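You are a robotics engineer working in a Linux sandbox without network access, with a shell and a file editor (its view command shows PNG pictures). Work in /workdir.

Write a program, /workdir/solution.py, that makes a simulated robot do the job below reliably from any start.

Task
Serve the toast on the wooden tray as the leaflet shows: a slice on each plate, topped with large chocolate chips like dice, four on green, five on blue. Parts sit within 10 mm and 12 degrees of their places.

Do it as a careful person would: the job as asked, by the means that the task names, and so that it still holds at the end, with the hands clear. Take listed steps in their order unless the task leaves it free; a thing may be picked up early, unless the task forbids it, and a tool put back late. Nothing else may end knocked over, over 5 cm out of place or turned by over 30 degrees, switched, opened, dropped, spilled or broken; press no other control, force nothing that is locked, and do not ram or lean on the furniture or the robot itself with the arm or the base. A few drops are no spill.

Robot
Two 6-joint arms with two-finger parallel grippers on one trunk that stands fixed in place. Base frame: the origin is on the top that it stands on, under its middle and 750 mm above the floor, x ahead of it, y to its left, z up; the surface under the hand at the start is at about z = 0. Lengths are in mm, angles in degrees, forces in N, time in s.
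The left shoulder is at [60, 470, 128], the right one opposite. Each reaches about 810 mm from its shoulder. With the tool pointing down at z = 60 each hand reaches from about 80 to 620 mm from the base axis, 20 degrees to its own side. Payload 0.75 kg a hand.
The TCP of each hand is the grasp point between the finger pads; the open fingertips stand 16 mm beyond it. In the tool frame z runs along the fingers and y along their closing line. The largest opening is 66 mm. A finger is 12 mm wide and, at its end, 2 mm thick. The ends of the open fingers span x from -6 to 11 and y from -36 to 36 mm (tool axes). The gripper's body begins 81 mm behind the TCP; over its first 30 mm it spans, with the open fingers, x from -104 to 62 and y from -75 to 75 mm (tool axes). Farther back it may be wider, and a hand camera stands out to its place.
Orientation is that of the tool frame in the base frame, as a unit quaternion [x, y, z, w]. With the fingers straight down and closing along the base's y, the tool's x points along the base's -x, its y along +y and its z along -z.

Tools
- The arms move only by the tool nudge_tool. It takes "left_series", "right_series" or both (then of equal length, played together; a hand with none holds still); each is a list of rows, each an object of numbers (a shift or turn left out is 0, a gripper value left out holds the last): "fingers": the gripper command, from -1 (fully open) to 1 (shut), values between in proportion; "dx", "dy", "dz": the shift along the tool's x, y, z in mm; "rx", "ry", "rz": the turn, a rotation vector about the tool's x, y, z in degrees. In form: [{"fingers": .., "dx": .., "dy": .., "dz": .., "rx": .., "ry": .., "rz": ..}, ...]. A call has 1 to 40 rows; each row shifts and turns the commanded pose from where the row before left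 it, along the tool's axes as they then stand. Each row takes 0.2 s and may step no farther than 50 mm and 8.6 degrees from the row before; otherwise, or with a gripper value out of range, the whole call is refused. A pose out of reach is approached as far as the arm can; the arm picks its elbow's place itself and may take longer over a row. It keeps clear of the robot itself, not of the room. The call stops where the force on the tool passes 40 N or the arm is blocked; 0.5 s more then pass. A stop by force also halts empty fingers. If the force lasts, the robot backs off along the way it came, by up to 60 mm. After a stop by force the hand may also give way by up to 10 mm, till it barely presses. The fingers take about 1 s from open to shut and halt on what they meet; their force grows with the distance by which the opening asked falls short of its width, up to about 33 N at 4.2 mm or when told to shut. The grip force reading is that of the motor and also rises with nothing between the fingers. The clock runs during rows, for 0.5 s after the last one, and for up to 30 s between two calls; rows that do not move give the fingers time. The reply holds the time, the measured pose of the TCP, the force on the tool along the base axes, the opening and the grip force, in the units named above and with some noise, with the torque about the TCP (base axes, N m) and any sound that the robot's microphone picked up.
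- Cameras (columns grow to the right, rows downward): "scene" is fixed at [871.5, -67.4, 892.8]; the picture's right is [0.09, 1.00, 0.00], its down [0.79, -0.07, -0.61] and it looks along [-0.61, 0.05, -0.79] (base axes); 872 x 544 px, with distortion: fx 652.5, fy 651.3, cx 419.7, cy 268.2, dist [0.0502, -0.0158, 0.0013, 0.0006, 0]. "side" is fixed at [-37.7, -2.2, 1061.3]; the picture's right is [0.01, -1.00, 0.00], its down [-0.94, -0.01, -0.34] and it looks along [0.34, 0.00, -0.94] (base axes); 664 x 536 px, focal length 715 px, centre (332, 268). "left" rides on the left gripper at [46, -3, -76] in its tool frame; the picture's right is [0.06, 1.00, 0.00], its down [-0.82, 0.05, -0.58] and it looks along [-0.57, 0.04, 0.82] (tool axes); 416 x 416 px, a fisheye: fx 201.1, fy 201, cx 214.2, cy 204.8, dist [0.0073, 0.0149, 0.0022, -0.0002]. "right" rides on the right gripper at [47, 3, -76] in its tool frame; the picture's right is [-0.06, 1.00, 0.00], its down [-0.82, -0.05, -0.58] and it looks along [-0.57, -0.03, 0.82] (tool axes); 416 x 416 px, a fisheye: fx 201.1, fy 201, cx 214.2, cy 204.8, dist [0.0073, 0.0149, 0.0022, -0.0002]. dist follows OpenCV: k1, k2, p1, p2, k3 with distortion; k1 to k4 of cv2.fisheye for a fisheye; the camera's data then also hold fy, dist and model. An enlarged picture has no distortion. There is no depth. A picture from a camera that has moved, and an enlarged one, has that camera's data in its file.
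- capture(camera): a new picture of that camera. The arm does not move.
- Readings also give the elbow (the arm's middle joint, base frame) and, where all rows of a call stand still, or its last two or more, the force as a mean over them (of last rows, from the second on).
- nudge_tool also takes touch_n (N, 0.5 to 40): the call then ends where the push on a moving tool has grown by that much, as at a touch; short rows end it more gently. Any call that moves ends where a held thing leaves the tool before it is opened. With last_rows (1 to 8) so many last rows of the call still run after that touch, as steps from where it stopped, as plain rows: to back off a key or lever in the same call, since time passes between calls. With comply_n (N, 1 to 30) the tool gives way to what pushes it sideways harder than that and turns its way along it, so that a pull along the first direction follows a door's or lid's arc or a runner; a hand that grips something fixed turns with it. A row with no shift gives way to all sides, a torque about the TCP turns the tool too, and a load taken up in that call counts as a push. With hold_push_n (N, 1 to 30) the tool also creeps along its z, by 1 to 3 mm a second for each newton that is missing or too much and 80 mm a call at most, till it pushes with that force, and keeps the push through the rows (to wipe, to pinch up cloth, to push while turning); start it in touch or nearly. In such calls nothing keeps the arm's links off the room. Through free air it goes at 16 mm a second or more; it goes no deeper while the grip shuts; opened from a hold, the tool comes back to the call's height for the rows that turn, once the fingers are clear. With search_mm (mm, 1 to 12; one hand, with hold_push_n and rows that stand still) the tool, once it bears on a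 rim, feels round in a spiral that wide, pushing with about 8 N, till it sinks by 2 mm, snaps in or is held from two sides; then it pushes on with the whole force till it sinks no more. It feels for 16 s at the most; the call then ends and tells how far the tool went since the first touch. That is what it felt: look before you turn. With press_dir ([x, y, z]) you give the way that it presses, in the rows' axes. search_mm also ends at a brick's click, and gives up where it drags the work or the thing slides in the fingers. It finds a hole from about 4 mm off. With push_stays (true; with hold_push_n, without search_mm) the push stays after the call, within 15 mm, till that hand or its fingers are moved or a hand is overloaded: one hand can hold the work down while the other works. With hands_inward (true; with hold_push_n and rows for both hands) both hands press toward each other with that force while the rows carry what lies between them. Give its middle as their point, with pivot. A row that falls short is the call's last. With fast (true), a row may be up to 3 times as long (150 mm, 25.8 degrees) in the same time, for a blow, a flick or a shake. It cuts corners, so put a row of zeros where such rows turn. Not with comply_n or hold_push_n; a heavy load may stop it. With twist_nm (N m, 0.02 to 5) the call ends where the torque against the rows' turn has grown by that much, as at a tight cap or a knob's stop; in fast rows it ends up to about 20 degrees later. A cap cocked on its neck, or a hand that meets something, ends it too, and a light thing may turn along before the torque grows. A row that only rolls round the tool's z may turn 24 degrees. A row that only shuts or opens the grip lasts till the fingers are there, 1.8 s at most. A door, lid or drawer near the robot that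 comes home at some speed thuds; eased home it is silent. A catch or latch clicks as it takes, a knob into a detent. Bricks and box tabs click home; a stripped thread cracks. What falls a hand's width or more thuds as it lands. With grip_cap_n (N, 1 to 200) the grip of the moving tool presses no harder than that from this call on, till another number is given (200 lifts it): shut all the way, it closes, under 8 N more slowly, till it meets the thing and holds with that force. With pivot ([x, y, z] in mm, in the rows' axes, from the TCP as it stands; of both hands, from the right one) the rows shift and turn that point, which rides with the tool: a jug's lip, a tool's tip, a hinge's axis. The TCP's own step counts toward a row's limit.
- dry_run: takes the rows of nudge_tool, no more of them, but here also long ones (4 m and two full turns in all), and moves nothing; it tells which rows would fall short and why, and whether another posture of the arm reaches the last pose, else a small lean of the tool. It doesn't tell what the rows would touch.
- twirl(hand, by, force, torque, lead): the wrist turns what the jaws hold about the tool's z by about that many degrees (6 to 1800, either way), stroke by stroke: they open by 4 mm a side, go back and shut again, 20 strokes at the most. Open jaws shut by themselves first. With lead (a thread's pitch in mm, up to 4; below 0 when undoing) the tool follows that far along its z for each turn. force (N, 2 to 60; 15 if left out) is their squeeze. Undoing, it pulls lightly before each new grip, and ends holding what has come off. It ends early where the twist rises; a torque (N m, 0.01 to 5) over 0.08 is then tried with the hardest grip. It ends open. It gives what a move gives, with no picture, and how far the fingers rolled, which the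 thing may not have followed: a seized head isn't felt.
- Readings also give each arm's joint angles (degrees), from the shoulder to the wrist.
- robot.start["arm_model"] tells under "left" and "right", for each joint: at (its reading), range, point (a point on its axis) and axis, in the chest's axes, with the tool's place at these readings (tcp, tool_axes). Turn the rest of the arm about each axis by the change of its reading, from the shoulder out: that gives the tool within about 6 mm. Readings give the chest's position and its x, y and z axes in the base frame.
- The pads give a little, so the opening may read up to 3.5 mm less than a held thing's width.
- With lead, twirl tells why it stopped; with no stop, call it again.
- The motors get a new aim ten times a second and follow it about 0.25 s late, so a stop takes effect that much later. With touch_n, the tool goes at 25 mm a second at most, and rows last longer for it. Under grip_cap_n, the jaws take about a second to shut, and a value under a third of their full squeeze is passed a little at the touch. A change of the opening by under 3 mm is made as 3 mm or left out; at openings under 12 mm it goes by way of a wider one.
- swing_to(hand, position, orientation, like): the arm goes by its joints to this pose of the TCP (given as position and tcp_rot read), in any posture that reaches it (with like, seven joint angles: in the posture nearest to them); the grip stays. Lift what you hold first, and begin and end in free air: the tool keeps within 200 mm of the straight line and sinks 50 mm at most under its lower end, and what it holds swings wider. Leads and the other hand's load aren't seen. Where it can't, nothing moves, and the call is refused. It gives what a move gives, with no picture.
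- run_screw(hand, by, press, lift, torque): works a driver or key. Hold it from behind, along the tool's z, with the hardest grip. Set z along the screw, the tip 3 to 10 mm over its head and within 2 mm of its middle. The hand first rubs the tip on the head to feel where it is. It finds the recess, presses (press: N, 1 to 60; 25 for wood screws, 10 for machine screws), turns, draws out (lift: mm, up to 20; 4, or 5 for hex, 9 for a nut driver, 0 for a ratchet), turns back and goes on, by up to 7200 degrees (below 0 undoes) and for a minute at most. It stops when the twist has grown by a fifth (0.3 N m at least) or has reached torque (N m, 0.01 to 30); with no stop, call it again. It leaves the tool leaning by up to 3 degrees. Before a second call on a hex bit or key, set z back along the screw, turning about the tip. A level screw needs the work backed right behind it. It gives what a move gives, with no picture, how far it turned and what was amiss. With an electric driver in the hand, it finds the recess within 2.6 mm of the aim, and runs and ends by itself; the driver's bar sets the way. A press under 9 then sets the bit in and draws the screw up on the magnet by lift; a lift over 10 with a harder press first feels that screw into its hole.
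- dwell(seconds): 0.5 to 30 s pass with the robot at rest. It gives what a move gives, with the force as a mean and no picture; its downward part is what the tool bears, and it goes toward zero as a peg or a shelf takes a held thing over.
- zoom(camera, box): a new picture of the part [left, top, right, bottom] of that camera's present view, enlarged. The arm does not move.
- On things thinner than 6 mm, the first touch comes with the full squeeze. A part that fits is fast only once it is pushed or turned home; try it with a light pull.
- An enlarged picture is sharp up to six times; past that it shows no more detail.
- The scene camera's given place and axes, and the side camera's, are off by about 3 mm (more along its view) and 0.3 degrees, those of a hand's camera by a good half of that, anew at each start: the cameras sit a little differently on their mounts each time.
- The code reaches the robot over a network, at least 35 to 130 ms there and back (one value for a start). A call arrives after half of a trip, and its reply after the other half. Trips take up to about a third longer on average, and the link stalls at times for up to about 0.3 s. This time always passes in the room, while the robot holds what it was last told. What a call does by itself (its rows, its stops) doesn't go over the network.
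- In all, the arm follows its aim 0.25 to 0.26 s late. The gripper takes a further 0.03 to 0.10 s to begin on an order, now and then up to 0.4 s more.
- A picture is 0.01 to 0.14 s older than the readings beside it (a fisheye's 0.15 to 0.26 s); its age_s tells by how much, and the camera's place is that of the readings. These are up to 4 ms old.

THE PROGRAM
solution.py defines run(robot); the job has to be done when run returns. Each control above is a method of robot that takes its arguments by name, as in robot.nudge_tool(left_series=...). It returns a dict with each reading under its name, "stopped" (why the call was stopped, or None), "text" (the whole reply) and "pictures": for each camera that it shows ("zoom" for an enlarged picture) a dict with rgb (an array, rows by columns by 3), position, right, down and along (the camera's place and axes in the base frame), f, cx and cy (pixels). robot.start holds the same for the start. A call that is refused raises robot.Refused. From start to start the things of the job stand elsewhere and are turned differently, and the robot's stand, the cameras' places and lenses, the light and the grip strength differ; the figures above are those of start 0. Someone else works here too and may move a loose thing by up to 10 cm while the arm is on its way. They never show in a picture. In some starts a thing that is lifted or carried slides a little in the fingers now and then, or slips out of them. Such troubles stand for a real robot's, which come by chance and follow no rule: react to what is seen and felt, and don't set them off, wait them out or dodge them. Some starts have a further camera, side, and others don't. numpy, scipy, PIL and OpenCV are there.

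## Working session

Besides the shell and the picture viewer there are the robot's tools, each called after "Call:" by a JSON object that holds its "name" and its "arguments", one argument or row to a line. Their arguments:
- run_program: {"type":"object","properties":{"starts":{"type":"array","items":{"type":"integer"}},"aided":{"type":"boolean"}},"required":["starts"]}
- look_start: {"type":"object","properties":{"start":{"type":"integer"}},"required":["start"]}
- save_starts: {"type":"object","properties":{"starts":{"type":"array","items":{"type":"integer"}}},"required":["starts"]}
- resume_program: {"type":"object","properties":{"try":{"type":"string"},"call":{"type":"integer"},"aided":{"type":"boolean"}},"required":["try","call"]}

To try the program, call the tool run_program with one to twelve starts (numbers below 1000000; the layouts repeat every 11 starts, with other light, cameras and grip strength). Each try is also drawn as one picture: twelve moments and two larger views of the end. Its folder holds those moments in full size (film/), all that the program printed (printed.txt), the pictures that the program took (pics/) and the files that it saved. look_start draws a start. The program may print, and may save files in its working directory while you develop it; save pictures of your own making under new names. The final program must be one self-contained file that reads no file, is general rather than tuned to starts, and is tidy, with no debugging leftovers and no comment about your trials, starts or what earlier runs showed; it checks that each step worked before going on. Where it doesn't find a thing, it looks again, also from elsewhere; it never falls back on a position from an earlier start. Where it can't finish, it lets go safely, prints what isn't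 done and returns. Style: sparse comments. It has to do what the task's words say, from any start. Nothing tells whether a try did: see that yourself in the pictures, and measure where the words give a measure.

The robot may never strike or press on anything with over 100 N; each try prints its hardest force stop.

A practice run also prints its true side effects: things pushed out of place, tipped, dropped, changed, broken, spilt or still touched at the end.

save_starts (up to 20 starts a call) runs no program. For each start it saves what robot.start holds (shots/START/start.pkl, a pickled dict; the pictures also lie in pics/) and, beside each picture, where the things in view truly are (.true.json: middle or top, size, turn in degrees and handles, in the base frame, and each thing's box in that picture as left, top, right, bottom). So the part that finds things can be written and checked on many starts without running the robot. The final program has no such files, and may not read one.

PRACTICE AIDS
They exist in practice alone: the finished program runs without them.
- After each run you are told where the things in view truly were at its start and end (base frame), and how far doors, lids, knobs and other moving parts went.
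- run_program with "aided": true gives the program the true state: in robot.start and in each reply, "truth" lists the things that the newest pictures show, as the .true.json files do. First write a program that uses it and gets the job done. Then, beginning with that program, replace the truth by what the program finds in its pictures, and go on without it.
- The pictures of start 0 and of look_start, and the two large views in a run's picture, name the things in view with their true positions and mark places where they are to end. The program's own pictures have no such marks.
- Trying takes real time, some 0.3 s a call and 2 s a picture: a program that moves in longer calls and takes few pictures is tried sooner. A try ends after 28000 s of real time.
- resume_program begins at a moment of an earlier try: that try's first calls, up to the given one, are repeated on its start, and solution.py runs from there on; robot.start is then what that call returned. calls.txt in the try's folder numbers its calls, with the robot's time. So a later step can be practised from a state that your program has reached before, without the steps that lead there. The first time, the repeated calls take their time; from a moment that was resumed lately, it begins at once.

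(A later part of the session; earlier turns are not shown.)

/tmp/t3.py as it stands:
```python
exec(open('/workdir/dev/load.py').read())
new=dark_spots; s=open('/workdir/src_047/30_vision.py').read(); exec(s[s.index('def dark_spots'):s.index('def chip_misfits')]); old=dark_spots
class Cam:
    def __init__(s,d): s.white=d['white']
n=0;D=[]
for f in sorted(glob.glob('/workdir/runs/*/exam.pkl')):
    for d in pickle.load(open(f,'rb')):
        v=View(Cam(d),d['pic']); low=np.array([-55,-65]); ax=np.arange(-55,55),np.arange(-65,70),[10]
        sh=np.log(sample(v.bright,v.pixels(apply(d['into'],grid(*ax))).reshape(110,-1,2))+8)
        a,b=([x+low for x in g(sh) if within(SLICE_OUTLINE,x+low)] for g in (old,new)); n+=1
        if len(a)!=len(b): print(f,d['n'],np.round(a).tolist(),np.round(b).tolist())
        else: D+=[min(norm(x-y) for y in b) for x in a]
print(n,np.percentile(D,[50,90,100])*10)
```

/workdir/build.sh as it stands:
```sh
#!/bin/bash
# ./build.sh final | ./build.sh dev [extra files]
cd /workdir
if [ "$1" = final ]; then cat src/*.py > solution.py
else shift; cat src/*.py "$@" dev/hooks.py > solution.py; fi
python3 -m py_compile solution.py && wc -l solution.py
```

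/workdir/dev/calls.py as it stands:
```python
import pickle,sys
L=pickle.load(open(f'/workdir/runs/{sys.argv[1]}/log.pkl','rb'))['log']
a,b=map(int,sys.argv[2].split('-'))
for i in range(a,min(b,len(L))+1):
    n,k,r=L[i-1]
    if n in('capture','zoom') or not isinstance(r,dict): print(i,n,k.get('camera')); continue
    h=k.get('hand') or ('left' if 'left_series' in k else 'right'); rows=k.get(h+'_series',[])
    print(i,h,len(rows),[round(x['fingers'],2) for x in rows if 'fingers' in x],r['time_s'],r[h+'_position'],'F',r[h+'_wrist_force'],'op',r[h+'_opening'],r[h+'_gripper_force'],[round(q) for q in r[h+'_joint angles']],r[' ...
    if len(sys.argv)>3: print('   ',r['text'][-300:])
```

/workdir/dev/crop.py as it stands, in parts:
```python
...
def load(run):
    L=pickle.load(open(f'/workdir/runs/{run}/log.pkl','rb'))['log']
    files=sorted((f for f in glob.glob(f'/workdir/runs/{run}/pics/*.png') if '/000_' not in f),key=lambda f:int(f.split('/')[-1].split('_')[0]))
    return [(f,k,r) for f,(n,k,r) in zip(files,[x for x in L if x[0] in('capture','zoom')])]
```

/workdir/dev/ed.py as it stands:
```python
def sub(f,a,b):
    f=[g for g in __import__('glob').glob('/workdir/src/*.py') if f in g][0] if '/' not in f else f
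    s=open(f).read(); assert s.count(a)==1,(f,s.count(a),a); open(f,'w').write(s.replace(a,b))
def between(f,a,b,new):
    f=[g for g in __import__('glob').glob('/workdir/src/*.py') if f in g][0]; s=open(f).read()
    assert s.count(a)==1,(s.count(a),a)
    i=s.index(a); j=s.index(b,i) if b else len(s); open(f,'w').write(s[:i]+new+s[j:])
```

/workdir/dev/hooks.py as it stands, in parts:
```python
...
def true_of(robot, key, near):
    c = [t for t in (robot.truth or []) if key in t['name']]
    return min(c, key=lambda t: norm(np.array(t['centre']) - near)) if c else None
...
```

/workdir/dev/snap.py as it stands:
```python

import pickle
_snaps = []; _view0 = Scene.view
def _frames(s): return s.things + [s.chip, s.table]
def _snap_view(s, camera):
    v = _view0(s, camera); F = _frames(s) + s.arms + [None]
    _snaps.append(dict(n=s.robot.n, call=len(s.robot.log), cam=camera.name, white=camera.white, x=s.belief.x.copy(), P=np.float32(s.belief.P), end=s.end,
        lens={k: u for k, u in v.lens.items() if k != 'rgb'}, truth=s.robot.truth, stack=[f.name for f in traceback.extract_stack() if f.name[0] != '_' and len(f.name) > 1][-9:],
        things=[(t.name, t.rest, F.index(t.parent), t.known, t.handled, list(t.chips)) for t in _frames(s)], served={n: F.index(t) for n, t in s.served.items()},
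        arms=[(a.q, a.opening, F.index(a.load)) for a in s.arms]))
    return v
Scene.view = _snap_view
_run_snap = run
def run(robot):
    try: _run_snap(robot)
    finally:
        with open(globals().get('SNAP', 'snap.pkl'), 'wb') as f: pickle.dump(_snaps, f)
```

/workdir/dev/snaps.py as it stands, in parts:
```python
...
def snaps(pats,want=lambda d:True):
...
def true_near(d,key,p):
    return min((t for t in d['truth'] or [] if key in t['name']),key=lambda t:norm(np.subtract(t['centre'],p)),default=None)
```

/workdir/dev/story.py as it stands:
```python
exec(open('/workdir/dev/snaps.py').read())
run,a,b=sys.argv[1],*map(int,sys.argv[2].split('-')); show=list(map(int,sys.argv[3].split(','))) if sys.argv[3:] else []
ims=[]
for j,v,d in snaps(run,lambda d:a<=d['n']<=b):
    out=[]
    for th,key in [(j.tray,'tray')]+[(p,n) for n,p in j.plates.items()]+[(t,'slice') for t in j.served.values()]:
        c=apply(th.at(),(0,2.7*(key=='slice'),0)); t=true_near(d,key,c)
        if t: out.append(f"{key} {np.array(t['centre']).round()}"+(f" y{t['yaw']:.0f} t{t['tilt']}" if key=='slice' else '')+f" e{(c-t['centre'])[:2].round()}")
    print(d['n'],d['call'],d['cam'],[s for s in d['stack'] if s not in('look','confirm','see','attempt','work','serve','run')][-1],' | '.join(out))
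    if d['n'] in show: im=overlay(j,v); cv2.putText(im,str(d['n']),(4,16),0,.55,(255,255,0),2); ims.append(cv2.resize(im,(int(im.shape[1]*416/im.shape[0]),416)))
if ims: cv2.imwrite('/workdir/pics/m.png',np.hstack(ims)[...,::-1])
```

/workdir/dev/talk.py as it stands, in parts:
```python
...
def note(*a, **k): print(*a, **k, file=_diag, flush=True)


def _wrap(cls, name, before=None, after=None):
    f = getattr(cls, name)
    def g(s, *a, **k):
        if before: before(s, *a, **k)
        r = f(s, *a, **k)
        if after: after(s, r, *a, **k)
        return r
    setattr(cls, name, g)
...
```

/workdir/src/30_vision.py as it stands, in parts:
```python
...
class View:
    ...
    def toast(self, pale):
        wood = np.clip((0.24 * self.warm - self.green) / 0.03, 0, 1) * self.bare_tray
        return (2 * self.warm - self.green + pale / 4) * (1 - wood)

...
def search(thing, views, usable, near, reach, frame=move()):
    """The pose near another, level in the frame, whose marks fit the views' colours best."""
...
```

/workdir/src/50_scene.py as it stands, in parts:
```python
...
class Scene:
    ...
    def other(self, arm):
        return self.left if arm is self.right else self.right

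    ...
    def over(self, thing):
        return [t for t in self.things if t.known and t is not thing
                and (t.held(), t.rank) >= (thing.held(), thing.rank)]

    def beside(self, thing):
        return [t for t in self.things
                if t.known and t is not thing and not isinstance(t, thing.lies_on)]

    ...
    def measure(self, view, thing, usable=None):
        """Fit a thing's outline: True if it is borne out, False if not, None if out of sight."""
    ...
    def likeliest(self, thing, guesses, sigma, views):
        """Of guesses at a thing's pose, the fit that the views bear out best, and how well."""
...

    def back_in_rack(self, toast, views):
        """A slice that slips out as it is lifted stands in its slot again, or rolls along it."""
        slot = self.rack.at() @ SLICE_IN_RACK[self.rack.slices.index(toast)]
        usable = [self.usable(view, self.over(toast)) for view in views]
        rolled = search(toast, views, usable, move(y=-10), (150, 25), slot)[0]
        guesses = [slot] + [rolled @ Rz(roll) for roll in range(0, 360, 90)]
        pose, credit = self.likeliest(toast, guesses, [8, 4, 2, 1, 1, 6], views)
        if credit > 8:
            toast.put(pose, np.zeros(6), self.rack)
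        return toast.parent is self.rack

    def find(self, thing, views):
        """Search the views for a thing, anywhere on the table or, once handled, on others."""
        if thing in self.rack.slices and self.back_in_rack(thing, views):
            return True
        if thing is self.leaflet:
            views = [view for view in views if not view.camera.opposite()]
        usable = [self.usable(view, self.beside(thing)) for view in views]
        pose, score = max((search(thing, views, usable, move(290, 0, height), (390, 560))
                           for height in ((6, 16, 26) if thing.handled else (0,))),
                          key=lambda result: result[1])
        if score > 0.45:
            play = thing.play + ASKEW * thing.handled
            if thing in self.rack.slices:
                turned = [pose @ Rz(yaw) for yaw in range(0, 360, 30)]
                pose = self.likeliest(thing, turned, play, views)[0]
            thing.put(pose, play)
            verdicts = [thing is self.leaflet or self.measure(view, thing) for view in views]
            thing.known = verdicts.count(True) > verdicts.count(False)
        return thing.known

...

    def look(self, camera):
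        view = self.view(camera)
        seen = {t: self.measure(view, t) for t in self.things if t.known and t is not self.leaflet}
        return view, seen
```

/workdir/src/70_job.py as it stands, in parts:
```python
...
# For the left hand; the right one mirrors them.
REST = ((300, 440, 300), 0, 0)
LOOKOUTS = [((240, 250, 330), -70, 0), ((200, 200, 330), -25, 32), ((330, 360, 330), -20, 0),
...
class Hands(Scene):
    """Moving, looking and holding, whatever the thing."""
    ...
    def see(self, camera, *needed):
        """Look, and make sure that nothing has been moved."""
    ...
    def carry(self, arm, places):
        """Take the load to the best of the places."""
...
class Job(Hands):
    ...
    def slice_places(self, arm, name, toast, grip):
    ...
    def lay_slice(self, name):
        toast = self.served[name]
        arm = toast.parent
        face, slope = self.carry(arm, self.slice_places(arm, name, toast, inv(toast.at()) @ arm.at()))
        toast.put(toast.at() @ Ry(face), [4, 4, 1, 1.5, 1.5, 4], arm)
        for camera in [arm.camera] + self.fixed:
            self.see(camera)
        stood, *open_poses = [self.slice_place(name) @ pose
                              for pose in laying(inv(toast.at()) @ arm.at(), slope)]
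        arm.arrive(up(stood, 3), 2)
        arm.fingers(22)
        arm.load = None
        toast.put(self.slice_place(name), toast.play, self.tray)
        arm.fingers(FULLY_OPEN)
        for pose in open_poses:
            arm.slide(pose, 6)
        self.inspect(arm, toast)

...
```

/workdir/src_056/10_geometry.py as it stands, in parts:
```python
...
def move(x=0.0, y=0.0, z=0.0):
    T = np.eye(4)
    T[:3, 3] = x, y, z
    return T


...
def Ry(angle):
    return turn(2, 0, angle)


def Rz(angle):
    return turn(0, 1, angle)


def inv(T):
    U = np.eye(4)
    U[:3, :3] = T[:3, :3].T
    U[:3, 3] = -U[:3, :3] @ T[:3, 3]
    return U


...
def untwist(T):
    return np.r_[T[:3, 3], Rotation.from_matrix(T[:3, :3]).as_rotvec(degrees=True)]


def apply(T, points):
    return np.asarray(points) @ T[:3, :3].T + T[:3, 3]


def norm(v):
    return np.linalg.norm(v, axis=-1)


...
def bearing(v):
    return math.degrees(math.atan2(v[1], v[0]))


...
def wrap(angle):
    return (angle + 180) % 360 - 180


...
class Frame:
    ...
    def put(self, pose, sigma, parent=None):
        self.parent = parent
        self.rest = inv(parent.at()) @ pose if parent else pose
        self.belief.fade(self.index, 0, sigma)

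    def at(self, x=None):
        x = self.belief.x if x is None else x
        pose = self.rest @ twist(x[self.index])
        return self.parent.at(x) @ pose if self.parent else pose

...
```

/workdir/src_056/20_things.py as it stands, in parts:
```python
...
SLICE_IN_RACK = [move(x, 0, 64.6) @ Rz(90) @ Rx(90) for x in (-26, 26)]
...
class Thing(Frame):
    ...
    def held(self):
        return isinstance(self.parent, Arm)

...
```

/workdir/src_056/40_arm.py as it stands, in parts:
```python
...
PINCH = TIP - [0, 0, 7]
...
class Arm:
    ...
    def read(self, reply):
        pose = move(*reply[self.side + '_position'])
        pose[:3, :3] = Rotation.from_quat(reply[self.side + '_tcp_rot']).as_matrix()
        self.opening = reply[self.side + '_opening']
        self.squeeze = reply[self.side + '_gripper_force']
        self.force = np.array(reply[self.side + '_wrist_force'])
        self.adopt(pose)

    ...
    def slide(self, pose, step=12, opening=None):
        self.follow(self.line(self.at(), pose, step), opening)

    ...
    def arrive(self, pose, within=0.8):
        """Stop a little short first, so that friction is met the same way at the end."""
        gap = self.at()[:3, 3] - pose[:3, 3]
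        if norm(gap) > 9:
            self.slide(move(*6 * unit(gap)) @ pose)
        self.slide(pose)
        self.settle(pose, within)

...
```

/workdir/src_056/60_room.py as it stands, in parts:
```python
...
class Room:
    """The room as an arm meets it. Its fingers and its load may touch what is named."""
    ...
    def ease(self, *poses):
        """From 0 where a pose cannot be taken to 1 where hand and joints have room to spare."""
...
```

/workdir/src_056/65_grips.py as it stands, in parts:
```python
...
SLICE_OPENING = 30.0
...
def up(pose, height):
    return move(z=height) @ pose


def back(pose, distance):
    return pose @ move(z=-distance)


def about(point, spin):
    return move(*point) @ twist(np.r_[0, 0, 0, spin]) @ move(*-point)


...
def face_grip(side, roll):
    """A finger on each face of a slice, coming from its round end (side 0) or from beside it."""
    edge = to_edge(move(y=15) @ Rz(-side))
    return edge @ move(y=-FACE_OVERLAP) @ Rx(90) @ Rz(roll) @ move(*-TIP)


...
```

```bash
cd /workdir
cat > /tmp/h3.py <<'EOF'
exec(open('/workdir/dev/snaps.py').read())
SIG=[5,5,2,1.5,1.5,6]
def test(j,views,d):
    t=[t for t in j.served.values() if t.held()][0]; tr=true_near(d,'slice',t.at()[:3,3]); t0=time.time()
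    usable=[j.usable(v,j.beside(t)) for v in views]
    slid,sc=search(t,views,usable,move(),60,t.at())
    pose,credit=j.likeliest(t,[slid@Rz(r) for r in range(0,360,20)],SIG,views)
    c0=j.likeliest(t,[t.at()],SIG,views)[1]
    o=inv(t.at())@pose
    e=lambda T:f"{norm(apply(T,(0,2.4,0))-tr['centre']):3.0f} y{wrap(2*(bearing(T[:,0])-tr['yaw']))/2:3.0f}"
    return credit-c0,f"{d['run'][9:]} p{d['n']} c0 {c0:.0f} c {credit:.0f} sc {sc:.2f} off {o[:2,3].round()} {bearing(o[:,0]):.0f} err0 {e(t.at())} err {e(pose)} {time.time()-t0:.1f}s"
R=[]
views=[]
for j,v,d in snaps('056_start187',lambda d:d['n'] in (30,31,32)): views.append(v)
R.append(test(j,views,d))
for j,v,d in snaps(sys.argv[1],lambda d:'lay_slice' in d['stack'] and 'inspect' not in d['stack']):
    if v.camera.parent: views=[]; d0=d
    views.append(v)
    if d['cam']=='side': R.append(test(j,views[:int(sys.argv[2])],d0))
for r in sorted(R,reverse=True)[:9]: print(f'{r[0]:.0f}',r[1])
EOF
python3 /tmp/h3.py 048,049,050,056 3; python3 /tmp/h3.py 048,049,050,056 2
```

```text
126 187 p34 c0 -73 c 54 sc 0.96 off [-33.  -5.] -61 err0  32 y 67 err   1 y -2 0.4s
88 187 p32 c0 -84 c 4 sc 0.88 off [ 18. -40.] 6 err0  45 y  0 err   2 y  1 0.5s
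31 44 p44 c0 -25 c 7 sc 0.94 off [ -9. -10.] -22 err0  15 y 14 err   2 y -2 0.4s
18 64 p41 c0 18 c 36 sc 0.90 off [0. 1.] -1 err0   3 y -1 err   3 y -1 0.4s
10 140 p40 c0 8 c 18 sc 0.93 off [-0.  0.] -1 err0   2 y -1 err   2 y -1 0.5s
9 64 p29 c0 22 c 31 sc 0.96 off [-0.  1.] 1 err0   3 y -0 err   2 y  0 0.5s
5 59 p29 c0 30 c 35 sc 0.75 off [2. 1.] 5 err0   3 y -0 err   2 y  3 0.4s
5 46 p53 c0 23 c 28 sc 0.82 off [-0. -0.] -1 err0   1 y -1 err   1 y -2 0.5s
5 55 p42 c0 4 c 9 sc 0.83 off [49.  6.] -71 err0   8 y  2 err  58 y-75 0.4s
94 187 p34 c0 -56 c 38 sc 0.96 off [-33.  -5.] -61 err0  32 y 67 err   1 y -2 0.3s
88 187 p32 c0 -84 c 4 sc 0.88 off [ 18. -40.] 6 err0  45 y  0 err   2 y  1 0.5s
29 44 p44 c0 -23 c 6 sc 0.94 off [ -9. -10.] -22 err0  15 y 14 err   2 y -2 0.3s
18 64 p41 c0 18 c 36 sc 0.90 off [0. 1.] -1 err0   3 y -1 err   3 y -1 0.3s
14 140 p40 c0 9 c 23 sc 0.95 off [-0.  0.] -1 err0   2 y -1 err   2 y -1 0.4s
8 64 p29 c0 15 c 24 sc 0.96 off [-0.  1.] 1 err0   3 y -0 err   2 y  0 0.3s
8 46 p43 c0 10 c 18 sc 0.83 off [-0. -1.] -0 err0   2 y  0 err   2 y  0 0.3s
6 59 p29 c0 26 c 31 sc 0.75 off [-2. -1.] -6 err0   3 y -0 err   3 y -3 0.3s
5 55 p42 c0 4 c 9 sc 0.83 off [49.  6.] -71 err0   8 y  2 err  58 y-75 0.3s
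```

```bash
cd /workdir && cat > /tmp/e.py <<'EOF'
exec(open('/workdir/dev/ed.py').read())
between('50_','    def back_in_rack(','    def find(','''    def in_plane(self, toast, plane, reach, sigma, views):
        """The likeliest pose of a slice that has slid and rolled within its plane."""
        usable = [self.usable(view, self.over(toast)) for view in views]
        slid = search(toast, views, usable, move(y=-10), reach, plane)[0]
        guesses = [plane] + [slid @ Rz(roll) for roll in range(0, 360, 30)]
        return self.likeliest(toast, guesses, sigma, views)

    def back_in_rack(self, toast, views):
        """A slice that slips out as it is lifted stands in its slot again, or rolls along it."""
        slot = self.rack.at() @ SLICE_IN_RACK[self.rack.slices.index(toast)]
        pose, credit = self.in_plane(toast, slot, (150, 25), [8, 4, 2, 1, 1, 6], views)
        if credit > 8:
            toast.put(pose, np.zeros(6), self.rack)
        return toast.parent is self.rack

    def swung(self, toast):
        """See how a slice sits between the fingers, and tell whether that has changed much."""
        arm, before, sigma = toast.parent, toast.at(), [5, 5, 3, 1.5, 1.5, 6]
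        views = [self.view(c) for c in (arm.camera, *self.fixed, self.other(arm).camera)]
        pose, credit = self.in_plane(toast, before, 65, sigma, views)
        off = inv(before) @ pose
        if credit < self.likeliest(toast, [before], sigma, views)[1] + 15:
            off = move()
        toast.put(before @ move(*off[:2, 3]) @ Rz(bearing(off[:, 0])), [4, 4, 1, 1.5, 1.5, 4], arm)
        for view in views:
            self.measure_all(view)
        return norm(untwist(off)) > 8

''')
sub('50_','''    def look(self, camera):
        view = self.view(camera)
        seen = {t: self.measure(view, t) for t in self.things if t.known and t is not self.leaflet}
        return view, seen
''','''    def measure_all(self, view):
        return {t: self.measure(view, t) for t in self.things if t.known and t is not self.leaflet}

    def look(self, camera):
        view = self.view(camera)
        return view, self.measure_all(view)
''')
sub('70_','''        face, slope = self.carry(arm, self.slice_places(arm, name, toast, inv(toast.at()) @ arm.at()))
        toast.put(toast.at() @ Ry(face), [4, 4, 1, 1.5, 1.5, 4], arm)
        for camera in [arm.camera] + self.fixed:
            self.see(camera)
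''','''        self.swung(toast)
        for _ in range(3):
            grip = inv(toast.at()) @ arm.at()
            face, slope = self.carry(arm, self.slice_places(arm, name, toast, grip))
            toast.put(toast.at() @ Ry(face), np.zeros(6), arm)
            if not self.swung(toast):
                break
''')
sub('70_','REST = ((300, 440, 300), 0, 0)','REST = ((300, 440, 300), -70, 0)')
EOF
python3 /tmp/e.py; python3 dev/story.py 056_start187 49-51 49,50,51; python3 dev/calls.py 056_start187 211-221
```

```text
49 210 right seat_plate tray [269.  19.   9.] e[3. 8.] | green [346.  49.  15.] e[2. 9.] | blue [196. -11.  15.] e[5. 6.] | slice [370.  80.  28.] y-42 t171 e[3. 9.]
50 213 left push_slice tray [269.  19.   9.] e[ 4. -1.] | green [346.  49.  15.] e[ 3. -1.] | blue [196. -11.  15.] e[ 5. -1.] | slice [370.  80.  28.] y-42 t171 e[ 3. -0.]
51 222 left inspect tray [269.  19.   9.] e[ 4. -0.] | green [352.  39.  15.] e[-3.  9.] | blue [196. -11.  15.] e[ 4. -0.] | slice [351.  36.  23.] y-13 t177 e[ 5. 19.]
211 right 27 [-1.0] 340.7 [295.8, -441.6, 297.0] F [0.3, 0.2, -1.6] op 65.5 0.1 [8, -23, 0, 100, -1, 102, 8] 
212 left 29 [-0.03] 347.3 [414.7, 130.3, 91.6] F [-3.0, 3.0, -0.5] op 34.5 0.1 [42, 30, 0, 73, 5, 78, -94] 
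213 capture left
214 left 5 [] 349.4 [415.3, 129.5, 59.2] F [0.5, -0.1, 0.9] op 34.5 0.0 [42, 32, 0, 76, 4, 73, -95] 
215 left 2 [] 350.3 [415.4, 128.1, 54.0] F [0.1, -0.6, 1.6] op 34.5 0.0 [42, 32, 0, 76, 4, 72, -95] 
216 left 4 [] 351.7 [414.2, 128.5, 44.4] F [0.5, -1.1, 0.8] op 34.5 0.2 [42, 33, 0, 78, 4, 70, -95] 
217 left 40 [] 360.3 [382.4, 118.2, 37.3] F [3.3, -3.5, -1.5] op 34.5 0.1 [45, 29, 0, 86, 7, 62, -75] 
218 left 38 [] 368.6 [356.5, 109.5, 34.0] F [3.4, -3.4, 0.6] op 34.5 0.1 [48, 25, 0, 94, 8, 55, -57] 
219 left 3 [] 369.7 [358.1, 112.6, 36.9] F [-0.3, 0.1, -1.6] op 34.5 0.2 [47, 25, 0, 94, 8, 56, -58] 
220 left 5 [] 371.3 [358.5, 113.6, 73.0] F [0.5, -1.0, -1.7] op 34.5 0.1 [48, 22, 0, 91, 7, 61, -56] 
221 left 13 [-1.0] 375.0 [358.0, 49.0, 121.4] F [-1.5, 3.6, -0.5] op 65.5 0.1 [56, 27, 0, 73, -4, 72, 0] 
```

View /workdir/pics/m.png

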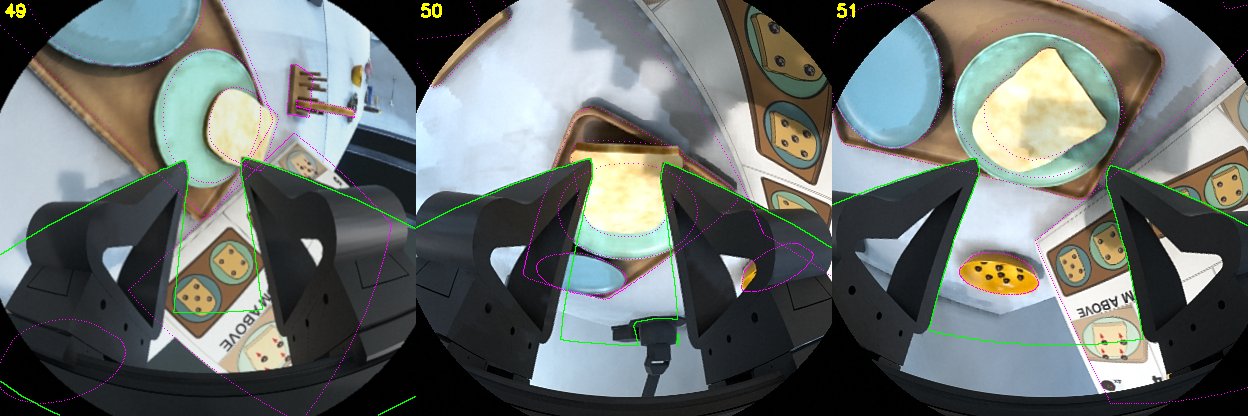

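```bash
cd /workdir && python3 - <<'EOF'
import pickle
L=pickle.load(open('runs/056_start187/log.pkl','rb'))['log']
last=None
for i,(n,k,r) in enumerate(L,1):
    if isinstance(r,dict) and r['pictures'] and i>120:
        for t in r.get('truth') or []:
            if 'slice' in t['name'] and t['centre'][0]>300 and t['centre'][1]<200:
                s=(t['centre'],t['size'],t['yaw'],t['tilt'],t['foot_top_z'])
                if s!=last: print(i,s); last=s
EOF
python3 dev/calls.py 056_start187 176-210 | cut -c1-110; python3 dev/calls.py 056_start187 223-236 | cut -c1-110
```

```text
136 ([365.0, 66.0, 66.0], [86.0, 110.0, 12.0], -47.0, 133, [11.0, 120.0])
150 ([360.0, 85.0, 28.0], [86.0, 110.0, 12.0], -42.0, 171, [12.0, 43.0])
198 ([371.0, 94.0, 28.0], [86.0, 110.0, 12.0], -41.0, 171, [12.0, 43.0])
206 ([369.0, 91.0, 28.0], [86.0, 110.0, 12.0], -40.0, 171, [12.0, 43.0])
210 ([370.0, 80.0, 28.0], [86.0, 110.0, 12.0], -42.0, 171, [12.0, 43.0])
222 ([351.0, 36.0, 23.0], [86.0, 110.0, 12.0], -13.0, 177, [13.0, 32.0])
241 ([346.0, 44.0, 23.0], [86.0, 110.0, 12.0], -12.0, 177, [13.0, 32.0])
257 ([337.0, 43.0, 23.0], [86.0, 110.0, 12.0], 15.0, 177, [13.0, 32.0])
268 ([338.0, 44.0, 23.0], [86.0, 110.0, 12.0], 16.0, 177, [13.0, 32.0])
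295 ([347.0, 45.0, 23.0], [86.0, 110.0, 12.0], 11.0, 177, [13.0, 32.0])
308 ([350.0, 45.0, 22.0], [86.0, 110.0, 12.0], 13.0, 177, [13.0, 32.0])
319 ([347.0, 43.0, 22.0], [86.0, 110.0, 12.0], 13.0, 177, [13.0, 32.0])
323 ([345.0, 49.0, 23.0], [86.0, 110.0, 12.0], 15.0, 177, [13.0, 32.0])
389 ([344.0, 49.0, 22.0], [86.0, 110.0, 12.0], 15.0, 177, [13.0, 32.0])
464 ([344.0, 48.0, 23.0], [86.0, 110.0, 12.0], 16.0, 177, [13.0, 32.0])
176 right 17 [-1.0] 289.2 [296.7, -439.5, 294.8] F [3.2, -0.5, 1.9] op 65.8 0.1 [8, -22, 0, 100, 0, 101, 6] 
177 left 17 [-1.0] 293.2 [301.6, 444.2, 295.8] F [2.6, -1.1, 1.8] op 65.5 0.0 [9, -20, 0, 98, -3, 103, 7] 
178 right 27 [0.45] 299.4 [320.5, -52.0, 130.3] F [-2.1, -2.4, -0.4] op 17.7 0.0 [49, 8, 0, 111, 52, 28, 17] 
179 capture right
180 right 9 [] 302.5 [325.5, -49.4, 54.8] F [-0.3, -0.7, 0.8] op 17.7 0.0 [49, 18, 0, 115, 75, 22, -8] 
181 right 2 [] 303.5 [326.7, -42.5, 50.1] F [-1.1, -2.8, 1.2] op 17.7 0.0 [50, 19, 0, 114, 76, 21, -10] 
182 right 2 [] 304.5 [326.4, -37.4, 45.8] F [-2.0, -2.2, 0.9] op 17.7 0.2 [50, 20, 0, 113, 77, 21, -10] 
183 right 2 [] 305.4 [328.4, -39.8, 44.9] F [0.7, 1.7, -1.1] op 17.7 0.2 [50, 20, 0, 113, 76, 21, -9] 
184 right 2 [] 306.4 [325.9, -39.3, 43.4] F [2.6, 3.0, -2.0] op 17.7 0.1 [50, 20, 0, 113, 77, 21, -10] 
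185 right 2 [] 307.4 [326.8, -39.9, 45.0] F [-0.5, -0.5, -1.6] op 17.7 0.2 [50, 20, 0, 113, 77, 22, -11] 
186 capture right
187 right 2 [] 309.2 [328.8, -32.6, 41.1] F [-1.6, -2.9, 1.2] op 17.7 0.0 [51, 21, 0, 112, 78, 20, -11] 
188 right 3 [] 310.5 [327.9, -25.6, 33.6] F [-1.4, -3.3, 1.1] op 17.7 0.1 [52, 23, 0, 111, 80, 20, -12] 
189 right 2 [] 311.5 [328.0, -21.6, 29.2] F [-1.7, -2.2, 0.5] op 17.7 0.0 [52, 24, 0, 110, 80, 20, -12] 
190 right 2 [1.0] 312.7 [328.6, -19.3, 31.5] F [-1.0, -1.7, 3.6] op 3.8 33.3 [52, 24, 0, 110, 80, 20, -12] 
191 right 1 [] 313.5 [328.6, -19.3, 31.6] F [-2.0, -1.4, 2.5] op 3.8 32.7 [52, 24, 0, 110, 80, 20, -12] 
192 right 1 [] 314.3 [328.6, -19.3, 31.6] F [-0.4, -1.0, 3.4] op 3.8 32.8 [52, 24, 0, 110, 80, 20, -12] 
193 right 1 [] 315.1 [328.6, -19.2, 31.6] F [-0.3, -0.9, 3.3] op 3.8 33.0 [52, 24, 0, 110, 80, 20, -12] 
194 right 3 [] 316.3 [338.1, -12.0, 35.9] F [-2.5, -2.8, 2.1] op 3.2 33.0 [51, 25, 0, 107, 76, 22, -8] 
195 right 2 [] 317.3 [339.9, -12.2, 33.0] F [0.0, 0.3, 3.4] op 3.5 33.0 [51, 26, 0, 107, 77, 21, -9] 
196 right 2 [] 318.3 [339.3, -13.5, 31.8] F [1.4, 3.0, 1.9] op 3.5 33.6 [51, 26, 0, 107, 77, 21, -8] 
197 right 2 [0.52] 319.5 [339.2, -15.5, 30.3] F [0.2, 1.2, 0.7] op 15.4 0.1 [51, 26, 0, 107, 76, 21, -8] 
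198 capture right
199 right 2 [1.0] 321.5 [340.4, -16.2, 30.4] F [1.1, 2.6, 2.5] op 2.3 32.9 [51, 26, 0, 107, 78, 21, -8] 
200 right 1 [] 322.3 [340.4, -16.2, 30.4] F [1.5, 0.8, 1.4] op 2.3 33.0 [51, 26, 0, 107, 78, 21, -8] 
201 right 1 [] 323.1 [340.4, -16.2, 30.3] F [0.9, 1.2, 1.3] op 2.3 33.2 [51, 26, 0, 107, 78, 21, -8] 
202 right 1 [] 323.9 [340.4, -16.3, 30.3] F [1.1, 0.7, 2.3] op 2.3 32.9 [51, 26, 0, 107, 78, 21, -8] 
203 right 2 [] 324.9 [338.8, -20.1, 32.1] F [2.1, 3.9, 1.0] op 2.3 33.0 [50, 25, 0, 108, 79, 21, -10] 
204 right 2 [] 326.1 [339.3, -20.8, 30.4] F [-1.5, -0.7, 3.2] op 2.3 33.2 [50, 25, 0, 109, 80, 21, -10] 
205 right 2 [0.52] 327.3 [339.4, -20.2, 28.3] F [-0.7, -2.0, 7.0] op 15.7 0.1 [51, 25, 0, 109, 80, 21, -11] 
206 capture right
207 right 2 [0.15] 329.0 [338.4, -22.3, 33.0] F [3.0, 4.9, -0.7] op 27.3 0.0 [50, 24, 0, 109, 79, 21, -10] 
208 right 8 [] 331.3 [334.1, -51.9, 56.3] F [3.3, 3.5, -2.8] op 27.5 0.1 [48, 18, 0, 114, 76, 23, -8] 
209 right 8 [] 333.5 [336.1, -51.8, 117.4] F [0.0, 1.1, -1.8] op 27.5 0.1 [48, 11, 0, 110, 55, 28, 15] 
210 capture right
223 left 21 [-1.0] 380.4 [301.7, 444.8, 299.0] F [0.3, 0.5, -2.0] op 65.5 0.1 [9, -20, 0, 97, -4, 104, 7] 
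224 left 29 [0.45] 386.9 [253.7, 78.0, 130.3] F [0.4, -0.5, 0.6] op 16.8 0.0 [78, 2, 0, 119, -58, 40, -7] 
225 capture left
226 left 10 [] 390.0 [258.9, 76.9, 54.2] F [0.5, -0.5, 2.2] op 16.8 0.1 [77, 12, 0, 124, -78, 33, 18] 
227 left 3 [] 391.2 [264.2, 73.8, 47.1] F [-1.2, 3.7, 0.6] op 16.8 0.1 [76, 14, 0, 124, -80, 32, 20] 
228 left 2 [] 392.2 [267.7, 71.3, 42.4] F [-0.6, 2.5, 0.9] op 16.8 0.0 [76, 15, 0, 123, -82, 32, 21] 
229 capture left
230 left 2 [] 393.7 [271.3, 68.5, 37.9] F [-1.4, 2.7, 1.1] op 16.8 0.1 [75, 16, 0, 123, -84, 31, 22] 
231 left 3 [] 394.9 [279.5, 64.9, 30.2] F [-1.0, 2.9, 0.9] op 16.8 0.1 [74, 18, 0, 122, -85, 30, 23] 
232 left 2 [] 395.9 [281.8, 61.7, 26.5] F [-2.2, 2.2, 0.5] op 16.8 0.0 [74, 19, 0, 121, -86, 30, 24] 
233 left 2 [1.0] 397.1 [283.0, 60.4, 27.0] F [-1.3, 2.6, 2.6] op 4.6 32.7 [74, 19, 0, 121, -87, 30, 24] 
234 left 1 [] 397.9 [283.0, 60.4, 27.0] F [-1.3, 2.9, 2.9] op 4.6 33.1 [74, 19, 0, 121, -87, 30, 24] 
235 left 1 [] 398.6 [283.0, 60.4, 27.0] F [-1.6, 2.4, 4.0] op 4.6 32.8 [74, 19, 0, 121, -87, 30, 24] 
236 left 1 [] 399.5 [283.1, 60.3, 27.1] F [-0.7, 2.9, 3.8] op 4.6 33.2 [74, 19, 0, 121, -87, 30, 24] 
```

```bash
cd /workdir && cat > dev/noside.py <<'EOF'

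_init_noside = Scene.__init__
def _noside(s, robot):
    _init_noside(s, robot); s.fixed = [c for c in s.fixed if c.name != 'side']
Scene.__init__ = _noside
EOF
cat > dev/xswing.py <<'EOF'

_rng = np.random.default_rng(int(time.time() * 1000) % 100000)
_pinch0, _lift0 = Hands.pinch, Hands.lift
def _pinch(s, arm, t, *a, **k):
    if isinstance(t, Slice) and t.parent is s.rack:
        s.fake = inv(arm.at()) @ t.at(); g = inv(s.fake); side = -bearing(-g[:, 2]) + 90; roll = 0 if (g[:3, 1] @ face_grip(side, 0)[:3, 1]) > 0 else 180
        room = Room(s, arm, SLICE_OPENING, without=[t])
        for _ in range(200):
            a2 = face_grip(side + _rng.uniform(-40, 40), roll) @ move(z=-_rng.uniform(0, 7)); w = _rng.choice([-1, 1]) * _rng.uniform(0, 30)
            pose = t.at() @ about(apply(a2, PINCH), [0, 0, w]) @ a2
            if room.ease(pose, up(pose, 60)) > .1 and norm(untwist(inv(arm.at()) @ pose)) > 25: break
        else: pose = arm.at()
        print('SWING', untwist(inv(pose @ s.fake) @ t.at()).round()[[0, 1, 5]]); arm.slide(back(arm.at(), 25)); arm.slide(back(pose, 25)); s.see(arm.camera); arm.arrive(pose, 1)
        s.real = inv(arm.at()) @ t.at()
    return _pinch0(s, arm, t, *a, **k)
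def _lift(s, arm, h):
    if isinstance(arm.load, Slice) and getattr(s, 'fake', None) is not None: arm.load.put(arm.at() @ s.fake, [2, 2, 1, 2, 2, 2], arm); s.fake = None
    return _lift0(s, arm, h)
Hands.pinch, Hands.lift = _pinch, _lift
CHIP_PLACES = {'green': [], 'blue': []}; Job.check_slices = lambda s: None; run = _run0
EOF
cat >> dev/talk.py <<'EOF'

def _swung(s, r, t):
    u = true_of(s.robot, 'slice', t.at()[:3, 3])
    note(f"S{int(r)} e{norm(apply(t.at(), (0, 2.4, 0)) - u['centre']):.0f}" if u else f'S{int(r)}', end=' ')
_wrap(Scene, 'swung', after=_swung)
EOF
cat dev/m1.py; (timeout 570 python3 dev/m1.py > /tmp/m1.txt 2>&1 &) ; ./build.sh dev dev/talk.py dev/noside.py dev/xswing.py dev/snap.py
```

```text
exec(open('/workdir/dev/mock.py').read())
def _chips(s,view,surface):
    if surface is s.dish and not hasattr(s,'filled'):
        s.filled=1; surface.chips=[np.r_[47*np.cos(a),47*np.sin(a),4.2] for a in np.arange(7)*2*np.pi/7]+[np.r_[17,0,4.2],np.r_[-17,0,4.2]]
    if isinstance(surface,Slice) and s.chip.rest[2,3]>5 and not s.chip.held():
        p=apply(inv(surface.at())@s.chip.rest,TIP); p[2]=6; surface.chips.append(p)
Scene.chips_in=lambda s,v,t:([],None); Scene.sight_chips=_chips; Scene.sight_fingers=lambda s,v:None; Scene.view=lambda s,c:None; Hands.survey=lambda s:None
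_c=Hands.carry
def carry(s,arm,places):
    r=_c(s,arm,places); p=[o for o in places if o.terms is r][0]
    print(f'{arm.side[0]}:{arm.load.name[:5]} {p.ease:.2f}', r if isinstance(r,tuple) else f'{180-tilt(r):.0f}',end=' | '); return r
Hands.carry=carry
for n in (map(int,sys.argv[1:]) if sys.argv[1:] else range(11)):
    j=world(n); t0=time.time(); j.plates['green'].hues=[1]; j.plates['blue'].hues=[0]
    try: j.serve()
    except Trouble as e: print('FAIL',e)
    print(f'\n== {n} end {j.end} rows {j.left.rows+j.right.rows} {time.time()-t0:.1f}s')
2216 solution.py
```

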